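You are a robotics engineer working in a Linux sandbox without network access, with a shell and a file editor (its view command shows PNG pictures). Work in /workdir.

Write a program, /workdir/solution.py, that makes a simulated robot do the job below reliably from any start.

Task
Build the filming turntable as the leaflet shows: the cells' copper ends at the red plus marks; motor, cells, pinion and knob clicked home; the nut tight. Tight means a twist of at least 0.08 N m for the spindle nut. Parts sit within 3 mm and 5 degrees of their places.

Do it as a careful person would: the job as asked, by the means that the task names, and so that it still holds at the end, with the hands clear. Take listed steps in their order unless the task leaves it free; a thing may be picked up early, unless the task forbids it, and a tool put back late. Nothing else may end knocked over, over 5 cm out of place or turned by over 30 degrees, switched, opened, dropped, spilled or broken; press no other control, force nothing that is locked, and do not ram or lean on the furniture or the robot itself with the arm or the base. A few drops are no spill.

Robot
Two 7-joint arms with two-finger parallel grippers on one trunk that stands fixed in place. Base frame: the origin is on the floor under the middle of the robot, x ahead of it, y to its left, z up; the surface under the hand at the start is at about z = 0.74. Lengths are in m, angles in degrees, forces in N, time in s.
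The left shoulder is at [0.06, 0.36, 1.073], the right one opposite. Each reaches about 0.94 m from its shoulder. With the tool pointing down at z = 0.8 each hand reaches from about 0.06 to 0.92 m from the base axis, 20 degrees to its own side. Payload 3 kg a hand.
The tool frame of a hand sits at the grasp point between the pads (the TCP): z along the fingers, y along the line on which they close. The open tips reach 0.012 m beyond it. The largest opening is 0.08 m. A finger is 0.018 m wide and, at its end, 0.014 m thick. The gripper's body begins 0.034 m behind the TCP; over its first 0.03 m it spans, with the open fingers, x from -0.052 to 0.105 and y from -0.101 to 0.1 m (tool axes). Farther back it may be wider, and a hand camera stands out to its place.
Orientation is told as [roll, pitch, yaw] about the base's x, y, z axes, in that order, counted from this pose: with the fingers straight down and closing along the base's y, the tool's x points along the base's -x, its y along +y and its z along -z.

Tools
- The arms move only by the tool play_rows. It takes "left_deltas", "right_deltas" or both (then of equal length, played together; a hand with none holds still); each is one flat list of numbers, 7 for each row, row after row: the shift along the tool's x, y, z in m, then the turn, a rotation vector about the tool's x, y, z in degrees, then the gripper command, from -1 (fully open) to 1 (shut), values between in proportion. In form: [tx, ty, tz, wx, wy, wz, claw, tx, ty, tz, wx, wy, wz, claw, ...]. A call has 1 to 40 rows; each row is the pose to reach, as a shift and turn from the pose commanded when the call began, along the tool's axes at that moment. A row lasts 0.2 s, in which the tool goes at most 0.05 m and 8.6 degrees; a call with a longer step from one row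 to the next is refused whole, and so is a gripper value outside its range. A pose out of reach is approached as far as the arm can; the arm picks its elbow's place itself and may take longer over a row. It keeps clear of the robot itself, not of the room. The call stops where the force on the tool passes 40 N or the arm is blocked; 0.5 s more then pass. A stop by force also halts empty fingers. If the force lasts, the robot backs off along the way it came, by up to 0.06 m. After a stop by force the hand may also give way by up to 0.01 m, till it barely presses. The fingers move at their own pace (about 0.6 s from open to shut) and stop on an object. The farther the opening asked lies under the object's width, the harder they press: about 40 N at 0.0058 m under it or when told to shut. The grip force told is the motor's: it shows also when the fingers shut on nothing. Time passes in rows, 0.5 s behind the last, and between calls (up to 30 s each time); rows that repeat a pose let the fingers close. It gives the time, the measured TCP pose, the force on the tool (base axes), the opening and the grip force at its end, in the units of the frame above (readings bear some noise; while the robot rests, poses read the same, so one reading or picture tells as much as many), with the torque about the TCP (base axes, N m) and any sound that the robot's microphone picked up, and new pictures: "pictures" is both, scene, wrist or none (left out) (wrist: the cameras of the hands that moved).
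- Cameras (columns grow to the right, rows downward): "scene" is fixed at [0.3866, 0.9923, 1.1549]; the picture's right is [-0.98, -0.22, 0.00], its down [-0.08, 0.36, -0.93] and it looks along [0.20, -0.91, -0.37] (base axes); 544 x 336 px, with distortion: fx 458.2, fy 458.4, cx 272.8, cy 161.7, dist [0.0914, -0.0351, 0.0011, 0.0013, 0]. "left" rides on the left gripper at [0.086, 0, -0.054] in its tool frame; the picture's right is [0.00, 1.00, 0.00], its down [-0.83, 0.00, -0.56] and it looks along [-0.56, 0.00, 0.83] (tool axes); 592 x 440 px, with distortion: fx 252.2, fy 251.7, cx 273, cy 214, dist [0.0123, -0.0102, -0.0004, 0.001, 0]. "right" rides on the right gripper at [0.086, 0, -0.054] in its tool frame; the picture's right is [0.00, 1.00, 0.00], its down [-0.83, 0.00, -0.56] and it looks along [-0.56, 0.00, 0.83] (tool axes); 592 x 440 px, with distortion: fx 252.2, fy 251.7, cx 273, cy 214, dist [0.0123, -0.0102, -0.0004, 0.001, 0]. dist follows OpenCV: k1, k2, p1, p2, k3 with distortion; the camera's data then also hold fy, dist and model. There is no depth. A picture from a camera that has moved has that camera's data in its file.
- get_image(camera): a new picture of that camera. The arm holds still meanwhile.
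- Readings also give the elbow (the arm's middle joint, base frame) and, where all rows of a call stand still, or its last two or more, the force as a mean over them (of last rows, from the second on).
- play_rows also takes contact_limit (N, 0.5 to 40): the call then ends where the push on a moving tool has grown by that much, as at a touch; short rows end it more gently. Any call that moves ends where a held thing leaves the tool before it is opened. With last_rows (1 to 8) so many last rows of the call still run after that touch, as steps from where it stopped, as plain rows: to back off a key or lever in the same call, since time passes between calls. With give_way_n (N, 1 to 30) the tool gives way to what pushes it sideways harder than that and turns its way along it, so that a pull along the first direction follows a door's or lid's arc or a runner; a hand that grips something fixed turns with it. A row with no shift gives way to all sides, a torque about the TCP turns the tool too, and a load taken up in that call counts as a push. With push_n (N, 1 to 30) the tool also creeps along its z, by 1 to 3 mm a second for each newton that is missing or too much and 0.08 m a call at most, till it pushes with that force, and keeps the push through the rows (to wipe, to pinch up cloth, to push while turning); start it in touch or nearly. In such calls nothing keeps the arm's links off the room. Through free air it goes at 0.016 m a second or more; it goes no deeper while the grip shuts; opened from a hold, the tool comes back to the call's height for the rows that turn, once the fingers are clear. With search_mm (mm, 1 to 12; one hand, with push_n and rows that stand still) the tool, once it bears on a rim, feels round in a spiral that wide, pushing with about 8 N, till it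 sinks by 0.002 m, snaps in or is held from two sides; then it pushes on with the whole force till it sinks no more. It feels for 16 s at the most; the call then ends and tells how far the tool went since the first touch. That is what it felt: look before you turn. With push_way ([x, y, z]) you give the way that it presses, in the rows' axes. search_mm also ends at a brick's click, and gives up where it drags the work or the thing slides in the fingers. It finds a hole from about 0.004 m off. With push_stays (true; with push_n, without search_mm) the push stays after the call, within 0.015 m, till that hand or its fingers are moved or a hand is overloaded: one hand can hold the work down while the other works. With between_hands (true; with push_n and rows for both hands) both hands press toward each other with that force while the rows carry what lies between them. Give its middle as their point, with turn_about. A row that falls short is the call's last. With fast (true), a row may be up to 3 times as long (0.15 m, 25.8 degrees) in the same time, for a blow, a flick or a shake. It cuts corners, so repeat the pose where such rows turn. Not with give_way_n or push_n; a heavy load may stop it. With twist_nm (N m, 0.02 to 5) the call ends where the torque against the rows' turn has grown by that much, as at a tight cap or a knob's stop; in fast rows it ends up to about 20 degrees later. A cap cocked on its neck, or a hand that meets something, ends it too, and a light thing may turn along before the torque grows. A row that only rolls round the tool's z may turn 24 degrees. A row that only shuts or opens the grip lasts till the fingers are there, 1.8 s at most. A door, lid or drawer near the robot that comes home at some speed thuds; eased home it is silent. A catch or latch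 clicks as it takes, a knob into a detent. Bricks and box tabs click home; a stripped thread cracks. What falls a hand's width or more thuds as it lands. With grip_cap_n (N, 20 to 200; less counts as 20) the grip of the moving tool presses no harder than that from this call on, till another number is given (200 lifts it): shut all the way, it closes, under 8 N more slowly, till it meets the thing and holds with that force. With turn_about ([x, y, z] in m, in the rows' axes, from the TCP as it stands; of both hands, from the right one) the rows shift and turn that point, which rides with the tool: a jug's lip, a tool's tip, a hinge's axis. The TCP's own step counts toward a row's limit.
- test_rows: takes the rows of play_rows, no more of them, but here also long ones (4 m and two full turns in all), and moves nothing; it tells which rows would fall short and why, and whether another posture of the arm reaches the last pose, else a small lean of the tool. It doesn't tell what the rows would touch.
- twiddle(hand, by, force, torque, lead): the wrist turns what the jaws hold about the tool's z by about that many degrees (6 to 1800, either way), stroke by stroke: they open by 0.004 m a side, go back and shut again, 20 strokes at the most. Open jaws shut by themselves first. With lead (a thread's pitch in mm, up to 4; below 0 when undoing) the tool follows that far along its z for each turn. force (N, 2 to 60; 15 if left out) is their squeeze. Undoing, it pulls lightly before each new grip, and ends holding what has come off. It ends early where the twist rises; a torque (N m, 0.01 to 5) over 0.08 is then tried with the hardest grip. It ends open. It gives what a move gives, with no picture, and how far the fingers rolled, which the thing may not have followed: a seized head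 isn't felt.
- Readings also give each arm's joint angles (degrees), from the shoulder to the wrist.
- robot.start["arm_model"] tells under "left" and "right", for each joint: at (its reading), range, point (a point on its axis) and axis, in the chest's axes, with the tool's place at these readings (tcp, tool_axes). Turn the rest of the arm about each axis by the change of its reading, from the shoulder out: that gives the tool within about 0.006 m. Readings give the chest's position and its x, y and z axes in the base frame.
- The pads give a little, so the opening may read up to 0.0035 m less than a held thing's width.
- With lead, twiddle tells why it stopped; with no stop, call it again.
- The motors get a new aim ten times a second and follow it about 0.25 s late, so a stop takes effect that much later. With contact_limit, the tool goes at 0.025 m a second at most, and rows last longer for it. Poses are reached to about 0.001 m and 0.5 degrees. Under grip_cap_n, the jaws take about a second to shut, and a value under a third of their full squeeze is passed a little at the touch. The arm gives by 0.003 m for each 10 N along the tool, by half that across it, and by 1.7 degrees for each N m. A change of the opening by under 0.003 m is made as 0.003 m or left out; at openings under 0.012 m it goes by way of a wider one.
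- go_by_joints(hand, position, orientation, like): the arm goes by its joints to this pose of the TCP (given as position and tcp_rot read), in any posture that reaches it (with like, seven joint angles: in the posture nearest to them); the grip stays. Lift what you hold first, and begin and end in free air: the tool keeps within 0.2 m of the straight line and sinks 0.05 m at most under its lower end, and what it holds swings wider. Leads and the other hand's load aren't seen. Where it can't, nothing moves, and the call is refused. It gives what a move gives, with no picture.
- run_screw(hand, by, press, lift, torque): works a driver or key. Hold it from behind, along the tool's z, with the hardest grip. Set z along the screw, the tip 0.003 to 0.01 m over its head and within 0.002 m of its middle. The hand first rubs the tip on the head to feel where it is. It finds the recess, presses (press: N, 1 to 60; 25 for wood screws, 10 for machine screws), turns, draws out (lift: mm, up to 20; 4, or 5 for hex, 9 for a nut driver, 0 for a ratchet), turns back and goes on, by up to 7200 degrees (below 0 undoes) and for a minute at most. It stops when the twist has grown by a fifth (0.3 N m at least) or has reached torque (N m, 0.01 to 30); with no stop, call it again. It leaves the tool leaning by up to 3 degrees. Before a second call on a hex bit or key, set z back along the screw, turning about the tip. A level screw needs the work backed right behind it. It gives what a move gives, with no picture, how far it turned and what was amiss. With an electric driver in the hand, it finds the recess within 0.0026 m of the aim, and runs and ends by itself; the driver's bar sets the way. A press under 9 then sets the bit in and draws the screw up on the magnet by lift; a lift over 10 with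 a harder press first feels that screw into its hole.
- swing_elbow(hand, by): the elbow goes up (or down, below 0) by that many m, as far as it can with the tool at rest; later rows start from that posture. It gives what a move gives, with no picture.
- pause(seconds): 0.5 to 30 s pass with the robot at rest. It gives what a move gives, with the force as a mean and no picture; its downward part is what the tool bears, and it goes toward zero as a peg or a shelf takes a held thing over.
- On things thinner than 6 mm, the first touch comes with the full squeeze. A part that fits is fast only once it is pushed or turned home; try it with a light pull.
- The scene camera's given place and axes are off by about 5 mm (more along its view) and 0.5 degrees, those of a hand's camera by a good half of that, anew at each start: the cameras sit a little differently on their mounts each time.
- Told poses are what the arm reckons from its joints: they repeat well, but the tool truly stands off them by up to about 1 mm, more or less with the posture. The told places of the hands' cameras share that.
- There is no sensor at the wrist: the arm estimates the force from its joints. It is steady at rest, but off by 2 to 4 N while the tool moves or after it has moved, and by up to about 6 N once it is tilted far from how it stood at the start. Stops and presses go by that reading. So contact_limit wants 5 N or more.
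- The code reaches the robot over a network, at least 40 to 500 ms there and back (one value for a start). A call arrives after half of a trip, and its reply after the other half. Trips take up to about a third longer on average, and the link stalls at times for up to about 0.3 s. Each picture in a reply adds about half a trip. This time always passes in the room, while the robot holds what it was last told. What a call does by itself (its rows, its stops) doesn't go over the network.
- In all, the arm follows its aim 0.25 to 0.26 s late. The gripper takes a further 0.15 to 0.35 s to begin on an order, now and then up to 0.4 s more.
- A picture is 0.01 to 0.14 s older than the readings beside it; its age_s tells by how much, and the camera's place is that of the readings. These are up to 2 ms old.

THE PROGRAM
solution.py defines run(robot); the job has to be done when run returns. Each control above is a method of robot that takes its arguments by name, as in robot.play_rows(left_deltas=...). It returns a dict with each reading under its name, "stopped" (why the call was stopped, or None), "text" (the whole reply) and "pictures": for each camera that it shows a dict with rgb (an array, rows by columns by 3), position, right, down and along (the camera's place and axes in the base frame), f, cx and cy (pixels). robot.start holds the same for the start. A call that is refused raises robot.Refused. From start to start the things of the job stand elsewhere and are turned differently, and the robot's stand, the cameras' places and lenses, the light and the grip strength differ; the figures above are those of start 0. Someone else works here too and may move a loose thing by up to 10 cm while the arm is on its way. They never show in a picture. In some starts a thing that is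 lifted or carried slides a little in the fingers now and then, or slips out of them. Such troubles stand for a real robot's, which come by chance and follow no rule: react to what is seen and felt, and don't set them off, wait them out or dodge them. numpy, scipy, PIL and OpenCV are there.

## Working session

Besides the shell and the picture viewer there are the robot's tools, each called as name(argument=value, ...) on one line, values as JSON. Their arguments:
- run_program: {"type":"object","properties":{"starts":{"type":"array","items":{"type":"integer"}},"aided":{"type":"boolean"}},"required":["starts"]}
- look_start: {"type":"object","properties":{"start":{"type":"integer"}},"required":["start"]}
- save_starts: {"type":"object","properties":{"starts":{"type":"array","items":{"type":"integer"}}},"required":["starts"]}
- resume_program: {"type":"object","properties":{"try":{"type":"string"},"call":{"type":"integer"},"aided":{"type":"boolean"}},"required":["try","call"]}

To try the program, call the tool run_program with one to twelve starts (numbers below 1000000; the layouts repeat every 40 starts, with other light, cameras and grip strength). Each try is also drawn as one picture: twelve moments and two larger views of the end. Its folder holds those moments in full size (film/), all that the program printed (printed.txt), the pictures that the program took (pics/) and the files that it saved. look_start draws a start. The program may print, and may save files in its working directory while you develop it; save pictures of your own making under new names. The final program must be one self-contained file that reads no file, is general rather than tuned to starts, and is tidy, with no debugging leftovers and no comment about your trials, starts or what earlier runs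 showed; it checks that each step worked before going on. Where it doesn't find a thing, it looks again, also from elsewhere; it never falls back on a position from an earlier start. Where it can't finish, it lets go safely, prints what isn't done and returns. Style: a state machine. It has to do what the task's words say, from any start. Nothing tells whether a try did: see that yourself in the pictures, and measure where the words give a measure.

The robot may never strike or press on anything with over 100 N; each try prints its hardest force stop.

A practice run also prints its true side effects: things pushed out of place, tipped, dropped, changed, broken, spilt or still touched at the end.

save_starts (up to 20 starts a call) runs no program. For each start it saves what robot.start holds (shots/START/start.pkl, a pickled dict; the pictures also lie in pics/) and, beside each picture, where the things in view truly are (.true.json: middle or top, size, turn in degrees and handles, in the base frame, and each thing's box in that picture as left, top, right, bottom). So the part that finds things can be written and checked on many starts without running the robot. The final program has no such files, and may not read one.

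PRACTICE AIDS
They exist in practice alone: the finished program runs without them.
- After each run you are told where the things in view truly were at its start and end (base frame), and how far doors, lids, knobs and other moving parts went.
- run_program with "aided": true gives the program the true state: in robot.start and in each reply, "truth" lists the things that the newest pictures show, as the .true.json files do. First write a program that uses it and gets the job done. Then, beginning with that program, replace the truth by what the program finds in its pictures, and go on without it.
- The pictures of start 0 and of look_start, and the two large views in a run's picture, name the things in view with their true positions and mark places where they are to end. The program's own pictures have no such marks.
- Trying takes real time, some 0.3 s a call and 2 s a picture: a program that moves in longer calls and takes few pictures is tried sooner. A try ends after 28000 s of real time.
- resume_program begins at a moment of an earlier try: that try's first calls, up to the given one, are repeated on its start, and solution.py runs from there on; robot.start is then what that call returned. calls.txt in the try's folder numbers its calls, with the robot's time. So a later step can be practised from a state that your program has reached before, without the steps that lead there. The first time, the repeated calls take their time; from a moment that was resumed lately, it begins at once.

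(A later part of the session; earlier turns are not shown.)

run_program(starts=[77,78,41,42,43,46,50,51,55,56], aided=true)

```text
start 77: the program ran to its end; ended at 977 s after 500 calls; force stops 1, the hardest at 40 N; side effects: none; picture: runs/028_start77/film.png
truly, at the start (base frame, m): small gear middle [0.56, -0.119, 0.746], turned -139.0 degrees; large gear middle [0.73, -0.18, 0.762], turned -90.0 degrees; orange roller middle [0.866, 0.196, 0.756], turned -167.0 degrees; orange roller middle [0.818, 0.185, 0.756], turned -43.0 degrees; orange roller middle [0.874, -0.055, 0.756], turned -27.0 degrees; black platter middle [0.815, 0.386, 0.763], turned -175.0 degrees; display plinth middle [0.87, 0.07, 0.764], turned 109.0 degrees; gear motor middle [0.475, -0.177, 0.753], turned 123.0 degrees; green cell middle [0.592, 0.192, 0.755], turned 27.0 degrees; green cell middle [0.632, 0.3, 0.755], turned -9.0 degrees; brass pinion middle [0.72, -0.105, 0.759], turned -90.0 degrees; speed knob middle [0.6, -0.236, 0.756], turned -27.0 degrees; spindle nut middle [0.754, -0.288, 0.754], turned -169.0 degrees; turntable housing middle [0.707, 0.045, 0.78], turned -90.0 degrees; blue kit board middle [0.755, 0.045, 0.753], turned -90.0 degrees
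truly, at the end (base frame, m): black platter middle [0.723, 0.045, 0.794], turned -130.0 degrees; display plinth middle [0.723, 0.045, 0.806], turned 148.0 degrees; speed knob middle [0.615, 0.043, 0.778], turned -26.0 degrees
Setback: the right hand did not get there: stopped in row 11 (right hand): the held thing left the tool; the commanded pose is now the measured one
Setback: the roller is not between the fingers
The turntable is built.
sim 977 s, cpu 64 s, rss 362 MB, elbow out [218, 259]

start 78: the program ran to its end; ended at 930 s after 479 calls; force stops 0; side effects: none; picture: runs/028_start78/film.png
truly, at the start (base frame, m): small gear middle [0.51, -0.162, 0.754], turned -79.0 degrees; large gear middle [0.622, -0.36, 0.754], turned 50.0 degrees; orange roller middle [0.771, 0.169, 0.756], turned -148.0 degrees; orange roller middle [0.65, 0.161, 0.756], turned -140.0 degrees; orange roller middle [0.795, 0.007, 0.756], turned -91.0 degrees; black platter middle [0.673, 0.359, 0.763], turned 99.0 degrees; display plinth middle [0.693, -0.121, 0.764], turned 20.0 degrees; gear motor middle [0.38, -0.083, 0.753], turned -32.0 degrees; green cell middle [0.516, 0.29, 0.755], turned -134.0 degrees; green cell middle [0.595, 0.21, 0.759], turned -90.0 degrees; brass pinion middle [0.62, -0.105, 0.759], turned -90.0 degrees; speed knob middle [0.525, -0.325, 0.756], turned -21.0 degrees; spindle nut middle [0.699, -0.268, 0.754], turned 47.0 degrees; turntable housing middle [0.607, 0.045, 0.78], turned -90.0 degrees; blue kit board middle [0.655, 0.045, 0.753], turned -90.0 degrees; turntable leaflet middle [0.929, 0.062, 0.873], turned -89.0 degrees
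truly, at the end (base frame, m): black platter middle [0.622, 0.044, 0.794], turned 42.0 degrees; display plinth middle [0.623, 0.044, 0.806], turned 124.0 degrees; speed knob middle [0.514, 0.045, 0.778], turned -21.0 degrees; spindle nut middle [0.622, 0.045, 0.809], turned 108.0 degrees
Setback: the plinth is not where it was
The turntable is built.
sim 930 s, cpu 60 s, rss 352 MB, elbow out [189, 288]

start 41: the program ran to its end; ended at 1127 s after 570 calls; force stops 0; side effects: none; picture: runs/028_start41/film.png
truly, at the start (base frame, m): small gear middle [0.544, -0.158, 0.754], turned 116.0 degrees; large gear middle [0.68, -0.13, 0.762], turned -90.0 degrees; orange roller middle [0.715, 0.291, 0.756], turned -104.0 degrees; orange roller middle [0.805, 0.282, 0.756], turned -52.0 degrees; orange roller middle [0.821, 0.054, 0.756], turned -176.0 degrees; black platter middle [0.812, 0.428, 0.76], turned 97.0 degrees; display plinth middle [0.779, -0.115, 0.764], turned 96.0 degrees; gear motor middle [0.608, -0.081, 0.761], turned 136.0 degrees; green cell middle [0.589, 0.228, 0.755], turned 2.0 degrees; green cell middle [0.645, 0.26, 0.759], turned -90.0 degrees; brass pinion middle [0.67, -0.055, 0.759], turned -90.0 degrees; speed knob middle [0.623, -0.281, 0.756], turned -8.0 degrees; spindle nut middle [0.727, -0.235, 0.754], turned 25.0 degrees; turntable housing middle [0.657, 0.095, 0.78], turned -90.0 degrees; blue kit board middle [0.705, 0.095, 0.753], turned -90.0 degrees
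truly, at the end (base frame, m): black platter middle [0.669, 0.092, 0.794], turned -7.0 degrees; display plinth middle [0.668, 0.093, 0.806], turned 43.0 degrees; speed knob middle [0.561, 0.094, 0.778], turned -9.0 degrees
Setback: the roller did not go in
Setback: the roller did not go in
Setback: the roller did not go in
Setback: the plinth does not sit right
The turntable is built.
sim 1128 s, cpu 80 s, rss 351 MB, elbow out [169, 299]

start 42: the program ran to its end; ended at 895 s after 446 calls; force stops 0; side effects: none; picture: runs/028_start42/film.png
truly, at the start (base frame, m): small gear middle [0.519, -0.205, 0.746], turned 0.0 degrees; large gear middle [0.797, -0.293, 0.755], turned -39.0 degrees; orange roller middle [0.783, 0.145, 0.756], turned -55.0 degrees; orange roller middle [0.831, -0.071, 0.756], turned 34.0 degrees; orange roller middle [0.826, 0.068, 0.756], turned -124.0 degrees; black platter middle [0.732, 0.383, 0.758], turned -59.0 degrees; display plinth middle [0.752, -0.145, 0.764], turned 98.0 degrees; gear motor middle [0.463, -0.16, 0.753], turned -36.0 degrees; green cell middle [0.563, 0.178, 0.755], turned -32.0 degrees; green cell middle [0.645, 0.16, 0.759], turned -90.0 degrees; brass pinion middle [0.67, -0.155, 0.759], turned -90.0 degrees; speed knob middle [0.633, -0.402, 0.756], turned 60.0 degrees; spindle nut middle [0.722, -0.376, 0.754], turned -135.0 degrees; turntable housing middle [0.657, -0.005, 0.78], turned -90.0 degrees; blue kit board middle [0.705, -0.005, 0.753], turned -90.0 degrees
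truly, at the end (base frame, m): black platter middle [0.675, -0.006, 0.794], turned -40.0 degrees; display plinth middle [0.674, -0.007, 0.806], turned 167.0 degrees; speed knob middle [0.566, -0.005, 0.778], turned 59.0 degrees; spindle nut middle [0.674, -0.006, 0.809], turned -65.0 degrees
The turntable is built.
sim 895 s, cpu 60 s, rss 346 MB, elbow out [241, 224]

start 43: the program ran to its end; ended at 913 s after 431 calls; force stops 0; side effects: none; picture: runs/028_start43/film.png
truly, at the start (base frame, m): small gear middle [0.595, -0.209, 0.754], turned 85.0 degrees; large gear middle [0.77, -0.28, 0.755], turned 29.0 degrees; orange roller middle [0.819, 0.042, 0.756], turned -61.0 degrees; orange roller middle [0.776, 0.248, 0.756], turned 160.0 degrees; orange roller middle [0.682, 0.199, 0.756], turned -28.0 degrees; black platter middle [0.794, 0.404, 0.761], turned -120.0 degrees; display plinth middle [0.829, -0.117, 0.764], turned -17.0 degrees; gear motor middle [0.433, -0.18, 0.753], turned -120.0 degrees; green cell middle [0.559, 0.281, 0.755], turned -4.0 degrees; green cell middle [0.645, 0.21, 0.759], turned -90.0 degrees; brass pinion middle [0.67, -0.105, 0.759], turned -90.0 degrees; speed knob middle [0.562, -0.274, 0.756], turned -5.0 degrees; spindle nut middle [0.673, -0.344, 0.754], turned -131.0 degrees; turntable housing middle [0.657, 0.045, 0.78], turned -90.0 degrees; blue kit board middle [0.705, 0.045, 0.753], turned -90.0 degrees
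truly, at the end (base frame, m): black platter middle [0.674, 0.045, 0.794], turned -161.0 degrees; display plinth middle [0.673, 0.045, 0.806], turned 0.0 degrees; speed knob middle [0.566, 0.045, 0.778], turned -4.0 degrees; spindle nut middle [0.674, 0.045, 0.809], turned -140.0 degrees
The turntable is built.
sim 913 s, cpu 59 s, rss 357 MB, elbow out [201, 304]

start 46: the program ran to its end; ended at 1148 s after 520 calls; force stops 0; side effects: none; picture: runs/028_start46/film.png
truly, at the start (base frame, m): small gear middle [0.527, -0.209, 0.754], turned -84.0 degrees; large gear middle [0.661, -0.43, 0.755], turned -97.0 degrees; orange roller middle [0.795, 0.152, 0.756], turned 136.0 degrees; orange roller middle [0.786, -0.012, 0.756], turned -62.0 degrees; orange roller middle [0.767, -0.072, 0.756], turned 156.0 degrees; black platter middle [0.71, 0.3, 0.762], turned 92.0 degrees; display plinth middle [0.756, -0.258, 0.764], turned 127.0 degrees; gear motor middle [0.433, -0.172, 0.753], turned -9.0 degrees; green cell middle [0.524, 0.197, 0.755], turned 111.0 degrees; green cell middle [0.58, 0.18, 0.755], turned -127.0 degrees; brass pinion middle [0.62, -0.205, 0.759], turned -90.0 degrees; speed knob middle [0.569, -0.4, 0.756], turned 11.0 degrees; spindle nut middle [0.645, -0.358, 0.754], turned -176.0 degrees; turntable housing middle [0.607, -0.055, 0.78], turned -90.0 degrees; blue kit board middle [0.655, -0.055, 0.753], turned -90.0 degrees; turntable leaflet middle [0.925, -0.055, 0.873], turned -90.0 degrees
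truly, at the end (base frame, m): black platter middle [0.624, -0.056, 0.794], turned 76.0 degrees; display plinth middle [0.624, -0.056, 0.806], turned 147.0 degrees; speed knob middle [0.516, -0.056, 0.778], turned 11.0 degrees; spindle nut middle [0.624, -0.055, 0.809], turned -159.0 degrees
Setback: the roller is not where it was
Setback: the nut is not fast
The turntable is built.
sim 1148 s, cpu 68 s, rss 346 MB, elbow out [298, 197]

start 50: the program ran to its end; ended at 1107 s after 509 calls; force stops 1, the hardest at 40 N; side effects: none; picture: runs/028_start50/film.png
truly, at the start (base frame, m): small gear middle [0.607, -0.077, 0.754], turned 174.0 degrees; large gear middle [0.784, -0.273, 0.755], turned -87.0 degrees; orange roller middle [0.78, -0.113, 0.756], turned 151.0 degrees; orange roller middle [0.824, 0.136, 0.756], turned -38.0 degrees; orange roller middle [0.83, 0.184, 0.756], turned 86.0 degrees; black platter middle [0.741, 0.357, 0.763], turned -178.0 degrees; display plinth middle [0.822, -0.001, 0.764], turned -9.0 degrees; gear motor middle [0.541, -0.097, 0.761], turned -102.0 degrees; green cell middle [0.586, 0.165, 0.755], turned -19.0 degrees; green cell middle [0.645, 0.21, 0.759], turned -90.0 degrees; brass pinion middle [0.67, -0.105, 0.759], turned -90.0 degrees; speed knob middle [0.571, -0.225, 0.756], turned 102.0 degrees; spindle nut middle [0.829, -0.207, 0.754], turned 180.0 degrees; turntable housing middle [0.657, 0.045, 0.78], turned -90.0 degrees; blue kit board middle [0.705, 0.045, 0.753], turned -90.0 degrees
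truly, at the end (base frame, m): black platter middle [0.673, 0.043, 0.794], turned 42.0 degrees; display plinth middle [0.673, 0.042, 0.806], turned 51.0 degrees; speed knob middle [0.565, 0.043, 0.778], turned 102.0 degrees
Setback: the roller is not where it was
The turntable is built.
sim 1107 s, cpu 68 s, rss 362 MB, elbow out [227, 282]

start 51: the program ran to its end; ended at 1007 s after 510 calls; force stops 0; side effects: none; picture: runs/028_start51/film.png
truly, at the start (base frame, m): small gear middle [0.605, -0.27, 0.761], turned -90.0 degrees; large gear middle [0.766, -0.404, 0.755], turned -159.0 degrees; orange roller middle [0.728, 0.139, 0.756], turned -179.0 degrees; orange roller middle [0.841, 0.132, 0.756], turned 106.0 degrees; orange roller middle [0.708, 0.064, 0.756], turned -26.0 degrees; black platter middle [0.712, 0.289, 0.763], turned 81.0 degrees; display plinth middle [0.777, -0.198, 0.764], turned 139.0 degrees; gear motor middle [0.654, -0.32, 0.761], turned -100.0 degrees; green cell middle [0.542, 0.116, 0.755], turned 122.0 degrees; green cell middle [0.646, 0.101, 0.76], turned -99.0 degrees; brass pinion middle [0.67, -0.205, 0.759], turned -90.0 degrees; speed knob middle [0.564, -0.342, 0.756], turned 110.0 degrees; spindle nut middle [0.746, -0.282, 0.754], turned -149.0 degrees; turntable housing middle [0.657, -0.055, 0.78], turned -90.0 degrees; blue kit board middle [0.705, -0.055, 0.753], turned -90.0 degrees
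truly, at the end (base frame, m): black platter middle [0.675, -0.056, 0.794], turned 40.0 degrees; display plinth middle [0.675, -0.056, 0.806], turned -173.0 degrees; speed knob middle [0.567, -0.054, 0.778], turned 109.0 degrees; spindle nut middle [0.675, -0.056, 0.809], turned 17.0 degrees
Setback: the motor is not where it was
The turntable is built.
sim 1006 s, cpu 77 s, rss 352 MB, elbow out [307, 203]

start 55: the program ran to its end; ended at 996 s after 473 calls; force stops 0; side effects: none; picture: runs/028_start55/film.png
truly, at the start (base frame, m): small gear middle [0.451, -0.102, 0.746], turned 122.0 degrees; large gear middle [0.773, -0.281, 0.755], turned -154.0 degrees; orange roller middle [0.734, 0.12, 0.756], turned -119.0 degrees; orange roller middle [0.658, 0.142, 0.756], turned 74.0 degrees; orange roller middle [0.744, 0.076, 0.756], turned -68.0 degrees; black platter middle [0.701, 0.293, 0.763], turned -1.0 degrees; display plinth middle [0.778, -0.184, 0.764], turned 106.0 degrees; gear motor middle [0.508, -0.255, 0.761], turned -34.0 degrees; green cell middle [0.533, 0.206, 0.755], turned 88.0 degrees; green cell middle [0.595, 0.16, 0.759], turned -90.0 degrees; brass pinion middle [0.62, -0.155, 0.759], turned -90.0 degrees; speed knob middle [0.595, -0.381, 0.756], turned -94.0 degrees; spindle nut middle [0.672, -0.343, 0.754], turned -9.0 degrees; turntable housing middle [0.607, -0.005, 0.78], turned -90.0 degrees; blue kit board middle [0.655, -0.005, 0.753], turned -90.0 degrees
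truly, at the end (base frame, m): black platter middle [0.621, -0.007, 0.794], turned -1.0 degrees; display plinth middle [0.622, -0.006, 0.806], turned 124.0 degrees; speed knob middle [0.514, -0.005, 0.778], turned -95.0 degrees
Setback: the small gear is not where it was
The turntable is built.
sim 996 s, cpu 64 s, rss 354 MB, elbow out [251, 250]

start 56: the program ran to its end; ended at 998 s after 488 calls; force stops 0; side effects: none; picture: runs/028_start56/film.png
truly, at the start (base frame, m): small gear middle [0.542, -0.079, 0.754], turned 8.0 degrees; large gear middle [0.649, -0.254, 0.755], turned 93.0 degrees; orange roller middle [0.758, 0.231, 0.756], turned 65.0 degrees; orange roller middle [0.747, -0.097, 0.756], turned -50.0 degrees; orange roller middle [0.765, 0.178, 0.756], turned -91.0 degrees; black platter middle [0.639, 0.402, 0.762], turned 90.0 degrees; display plinth middle [0.776, -0.014, 0.764], turned 148.0 degrees; gear motor middle [0.428, -0.112, 0.753], turned 130.0 degrees; green cell middle [0.497, 0.201, 0.755], turned 10.0 degrees; green cell middle [0.595, 0.21, 0.759], turned -90.0 degrees; brass pinion middle [0.62, -0.105, 0.759], turned -90.0 degrees; speed knob middle [0.525, -0.321, 0.756], turned 29.0 degrees; spindle nut middle [0.71, -0.178, 0.754], turned 34.0 degrees; turntable housing middle [0.607, 0.045, 0.78], turned -90.0 degrees; blue kit board middle [0.655, 0.045, 0.753], turned -90.0 degrees; turntable leaflet middle [0.925, 0.045, 0.873], turned -90.0 degrees
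truly, at the end (base frame, m): black platter middle [0.624, 0.044, 0.794], turned 158.0 degrees; display plinth middle [0.624, 0.044, 0.806], turned 131.0 degrees; speed knob middle [0.516, 0.045, 0.778], turned 124.0 degrees; spindle nut middle [0.624, 0.045, 0.809], turned 85.0 degrees
Setback: the right hand did not get there: stopped in row 11 (right hand): the held thing left the tool; the commanded pose is now the measured one
The turntable is built.
sim 998 s, cpu 62 s, rss 354 MB, elbow out [227, 301]
```

```bash
cd /workdir; rm -rf tmp/src_028; cp -r src tmp/src_028
f(){ grep -B$3 -A$4 "$2" runs/028_start$1/trace.txt | cut -c1-250 | sed 's/it sank and bears again, or is held from two sides/SANK/; s/tool went since the first touch/went/'; echo; }; f 41 "did not go in" 7 2 | head -60; f 41 "plinth does not" 8 14;  f 46 "not fast" 16 16
```

```text
       {'contact_limit': 6}  F [-1.1 -0.6  1.8] w 24.1 
       {'contact_limit': 6}  F [-1.3 -1.7  1.8] w 24.1 
 477 c280 PICK roller held [0.  0.  7.4] pitch -0.0 w 14.8 true [-2.7  1.2  6.7]
 492 c288 ALIGN roller held [0.  0.  4.7] pitch -11.4 w 14.8 true [-1.9  0.5  7.8] H [676.5  94.9 749. ] yaw -0.0 q 0.34 true [675.  96.] 0.0 REL [ 2.2  1.1 -1.7] tilt 13
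       {'contact_limit': 6}  rise 13.5 F [-1.5 -0.6  1.2] w 14.8 touch
       {'push_n': 8}  rise 12.3 F [-3.  -1.6  7.2] w 14.8 
       {'push_n': 8, 'search_mm': 3}  rise 12.3 F [-1.6 -1.1  8.7] w 14.8  the left went: [-0.0082, -0.0091, -0.0001]
Setback: the roller did not go in
 510 c292 INSERT roller 
 518 c298 ALIGN roller held [0.  0.  4.7] pitch -11.4 w 14.8 true [-2.2  1.1  7.6] H [668.5  85.1 749.1] yaw 0.2 q 0.35 true [667.   86.3] 1.0 REL [ 2.4 -0.4 -1.7] tilt 12
       {'contact_limit': 6}  rise 12.9 F [-1.8 -1.7  2. ] w 14.8 touch
       {'push_n': 8}  rise 11.9 F [-2.9 -1.4  6.6] w 14.8 
       {'push_n': 8, 'search_mm': 3}  rise 11.6 F [-0.9 -2.7  8.8] w 14.8  the left went: [-0.0002, 0.0086, -0.0005]
Setback: the roller did not go in
 531 c302 INSERT roller 
 538 c308 ALIGN roller held [0.  0.  4.7] pitch -11.4 w 14.8 true [-1.8  0.5  8.4] H [669.6  91.3 749.1] yaw -1.7 q 0.32 true [668.   92.7] -1.0 REL [ 2.   0.5 -2.5] tilt 12
       {'contact_limit': 6}  rise 13.1 F [-1.  -1.8  0. ] w 14.8 touch
       {'push_n': 8}  rise 12.4 F [-1.6 -2.1  7.6] w 14.8 
       {'push_n': 8, 'search_mm': 3}  rise 4.3 F [-1.6 -2.5  8. ] w 14.8 SANK the left went: [-0.0017, 0.0009, -0.0082]
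Setback: the roller did not go in
 549 c312 INSERT roller 
 550 c313 RECOVER roller 

1041 c520 LOCATE plinth [ 781.2 -114.3  763.8] tilt 0 yaw 0  err [ 0.2 -0.3 -0.2] true tilt 0 yaw 96.0
1041 c520 PLAN plinth right cost 3.3 lean 10/10 seat w 56 in hand [ 1.6  0.  13.9]
       {'contact_limit': 6}  F [ 1.  -1.8 -0.8] w 64.1 
1055 c527 PICK plinth held [ 1.7  0.  13.2] pitch -0.2 w 54.7 true [ 1.6  0.7 13.7]
1064 c533 ALIGN plinth held [ 1.7  0.  12.5] pitch -0.2 w 54.7 true [ 0.3 -0.1 13.4] H [668.4  91.3 748.6] yaw -1.1 q 0.50 true [669.   91.7] -1.0 REL [ 1.  -0.  -0.3] tilt 1
       {'contact_limit': 6}  rise 0.0 F [ 2.6 -1.6  0.2] w 54.7 
1068 c534 INSERT plinth 
1068 c534 PRESS plinth 
Setback: the plinth does not sit right
1074 c540 CHECK plinth  H [668.4  91.4 748.4] yaw -1.1 q 0.48 true [669.   91.7] -1.0 | off [ 1.6  0.2 -0.2] ang 0.3 q 0.71 true off [ 1.5  0.7 -0.4] tilt 0
1088 c548 LOCATE plinth [670.7  91.9 805.4] tilt 0 yaw 0  err [ 0.7 -0.1 -0.6] true tilt 0 yaw 114.0
1088 c548 PLAN plinth left cost 0.6 lean 0/0 seat w 56 in hand [ 0.  0. 14.]
       {'contact_limit': 6}  F [-1.2 -0.5  1.6] w 63.7 
       {'contact_limit': 6}  F [-1.6 -2.2  1.1] w 63.7 
1102 c555 PICK plinth held [-0.2  0.  14.2] pitch 0.3 w 55.1 true [ 0.5 -0.3 13.2]
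1111 c561 ALIGN plinth held [-0.2  0.  14.2] pitch 0.3 w 55.1 true [ 0.   0.1 14.3] H [668.8  93.5 748.2] yaw -1.1 q 0.42 true [669.   91.7] -1.0 REL [-2.3 -0.8  0. ] tilt 0
       {'contact_limit': 6}  rise 0.4 F [ 0.  -0.8  3.6] w 55.1 
1116 c562 INSERT plinth 
1116 c562 PRESS plinth 
1123 c568 CHECK plinth  H [669.1  94.  748.7] yaw -0.8 q 0.48 true [669.   91.7] -1.0 | off [ 0.3  0.2 -0.4] ang 1.5 q 0.75 true off [-1.  -1.1 -0.7] tilt 0
1128 c570 FINISH plinth 
The turntable is built.
sim 1128 s, cpu 80 s, rss 351 MB, elbow out [169, 299]

 836 c442 PLAN nut right cost 1.4 lean 0/0 seat w 26 in hand [0.  0.  7.5]
       {'contact_limit': 6}  F [-0.8  0.   0.3] w 33.8 
 848 c448 PICK nut held [0.2 0.  7.8] pitch 0.2 w 24.3 true [ 0.2 -0.5  8. ]
 858 c454 ALIGN nut held [0.2 0.  7.8] pitch 0.2 w 24.3 true [ 0.  -0.4  7.3] H [623.3 -54.5 748.4] yaw -0.9 q 0.52 true [624.  -53.7] 1.0 REL [-1.3  0.9  0.9] tilt 0
       {'contact_limit': 6}  rise 6.7 F [-0.1 -0.9  0.4] w 24.3 touch
 861 c455 INSERT nut 
       {'by': 900.0}  rise 4.8 F [-0.5 -0.6 -1.6] w 38.5  fingers rolled: 900.0
       {'contact_limit': 6}  rise 3.2 F [ 0.6 -0.4 -1.4] w 38.5 
       {'by': 900.0}  rise 0.1 F [-0.9  1.1 -0.5] w 38.5  fingers rolled: 900.0
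       {'contact_limit': 6}  rise 0.1 F [-0.9  1.  -0.6] w 38.5 
       {'by': 900.0}  rise -1.0 F [-0.9 -1.5 -1.2] w 38.0 the twist at the wrist rose to the torque asked for fingers rolled: 329.0
       {'contact_limit': 6}  rise 0.2 F [-0.9 -1.4 -2. ] w 38.0 
1031 c461 SCREW nut 
       {'push_n': 8}  rise 0.1 F [-1.4 -2.2  7.6] w 24.8 
       {'push_n': 8, 'twist_nm': 0.16}  rise -1.3 F [2.1 0.7 7.5] w 25.0 
1040 c464 TIGHTEN nut 
Setback: the nut is not fast
1049 c471 CHECK nut  H [623.  -56.1 748.4] yaw -0.2 q 0.54 true [624. -55.] 0.0 | off [0.2 0.8 0. ] ang 0.7 q 0.68 true off [ 1.1  1.3 -0.2] tilt 0
1056 c476 LOCATE nut [623.4 -55.8 809. ] tilt 0 yaw 0  err [-0.6 -0.8 -0. ] true tilt 0 yaw -159.0
1056 c476 PLAN nut right cost 1.7 lean 0/0 seat w 26 in hand [0.  0.  7.5]
       {'contact_limit': 6}  F [-0.1  0.6  0.4] w 33.8 
1070 c483 PICK nut held [0.1 0.  7.2] pitch -0.1 w 25.0 true [-0.6  0.6  7.3]
       {'by': 900.0}  rise -0.0 F [0.6 0.8 1.8] w 39.3 the twist at the wrist rose to the torque asked for fingers rolled: 0.0
       {'contact_limit': 6}  rise -0.0 F [0.7 0.8 1.8] w 39.3 
1084 c485 SCREW nut 
       {'push_n': 8}  rise -0.0 F [-0.4  0.2  7.6] w 25.0 
       {'push_n': 8, 'twist_nm': 0.1}  rise -0.0 F [0.3 1.3 2.2] w 25.0 the torque grew by the amount asked
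1089 c488 TIGHTEN nut 
1097 c494 CHECK nut  H [622.9 -56.  748.4] yaw -0.5 q 0.56 true [624. -55.] 0.0 | off [ 0.7  0.5 -0.3] ang 0.3 q 0.70 true off [ 1.2  1.1 -0.2] tilt 0
1104 c498 LOCATE plinth [ 755.6 -258.2  764. ] tilt 0 yaw 0  err [-0.4 -0.2 -0. ] true tilt 0 yaw 127.0
1104 c498 PLAN plinth right cost 0.9 lean 0/0 seat w 56 in hand [ 0.  0. 14.]
       {'contact_limit': 6}  F [-0.5 -0.7  0.5] w 64.0 
1118 c505 PICK plinth held [ 0.3  0.  13.6] pitch 0.1 w 55.0 true [ 0.2 -0.2 13.4]
```

```bash
cd /workdir && wc -l src/*.py && ls
```

```text
  300 src/10_geometry.py
  143 src/20_kit.py
  204 src/30_vision.py
  239 src/35_find.py
  206 src/40_arm.py
  202 src/45_scene.py
  210 src/50_plan.py
  385 src/60_builder.py
 1889 total
dev
pics
runs
shots
solution.py
src
start0
tmp
```

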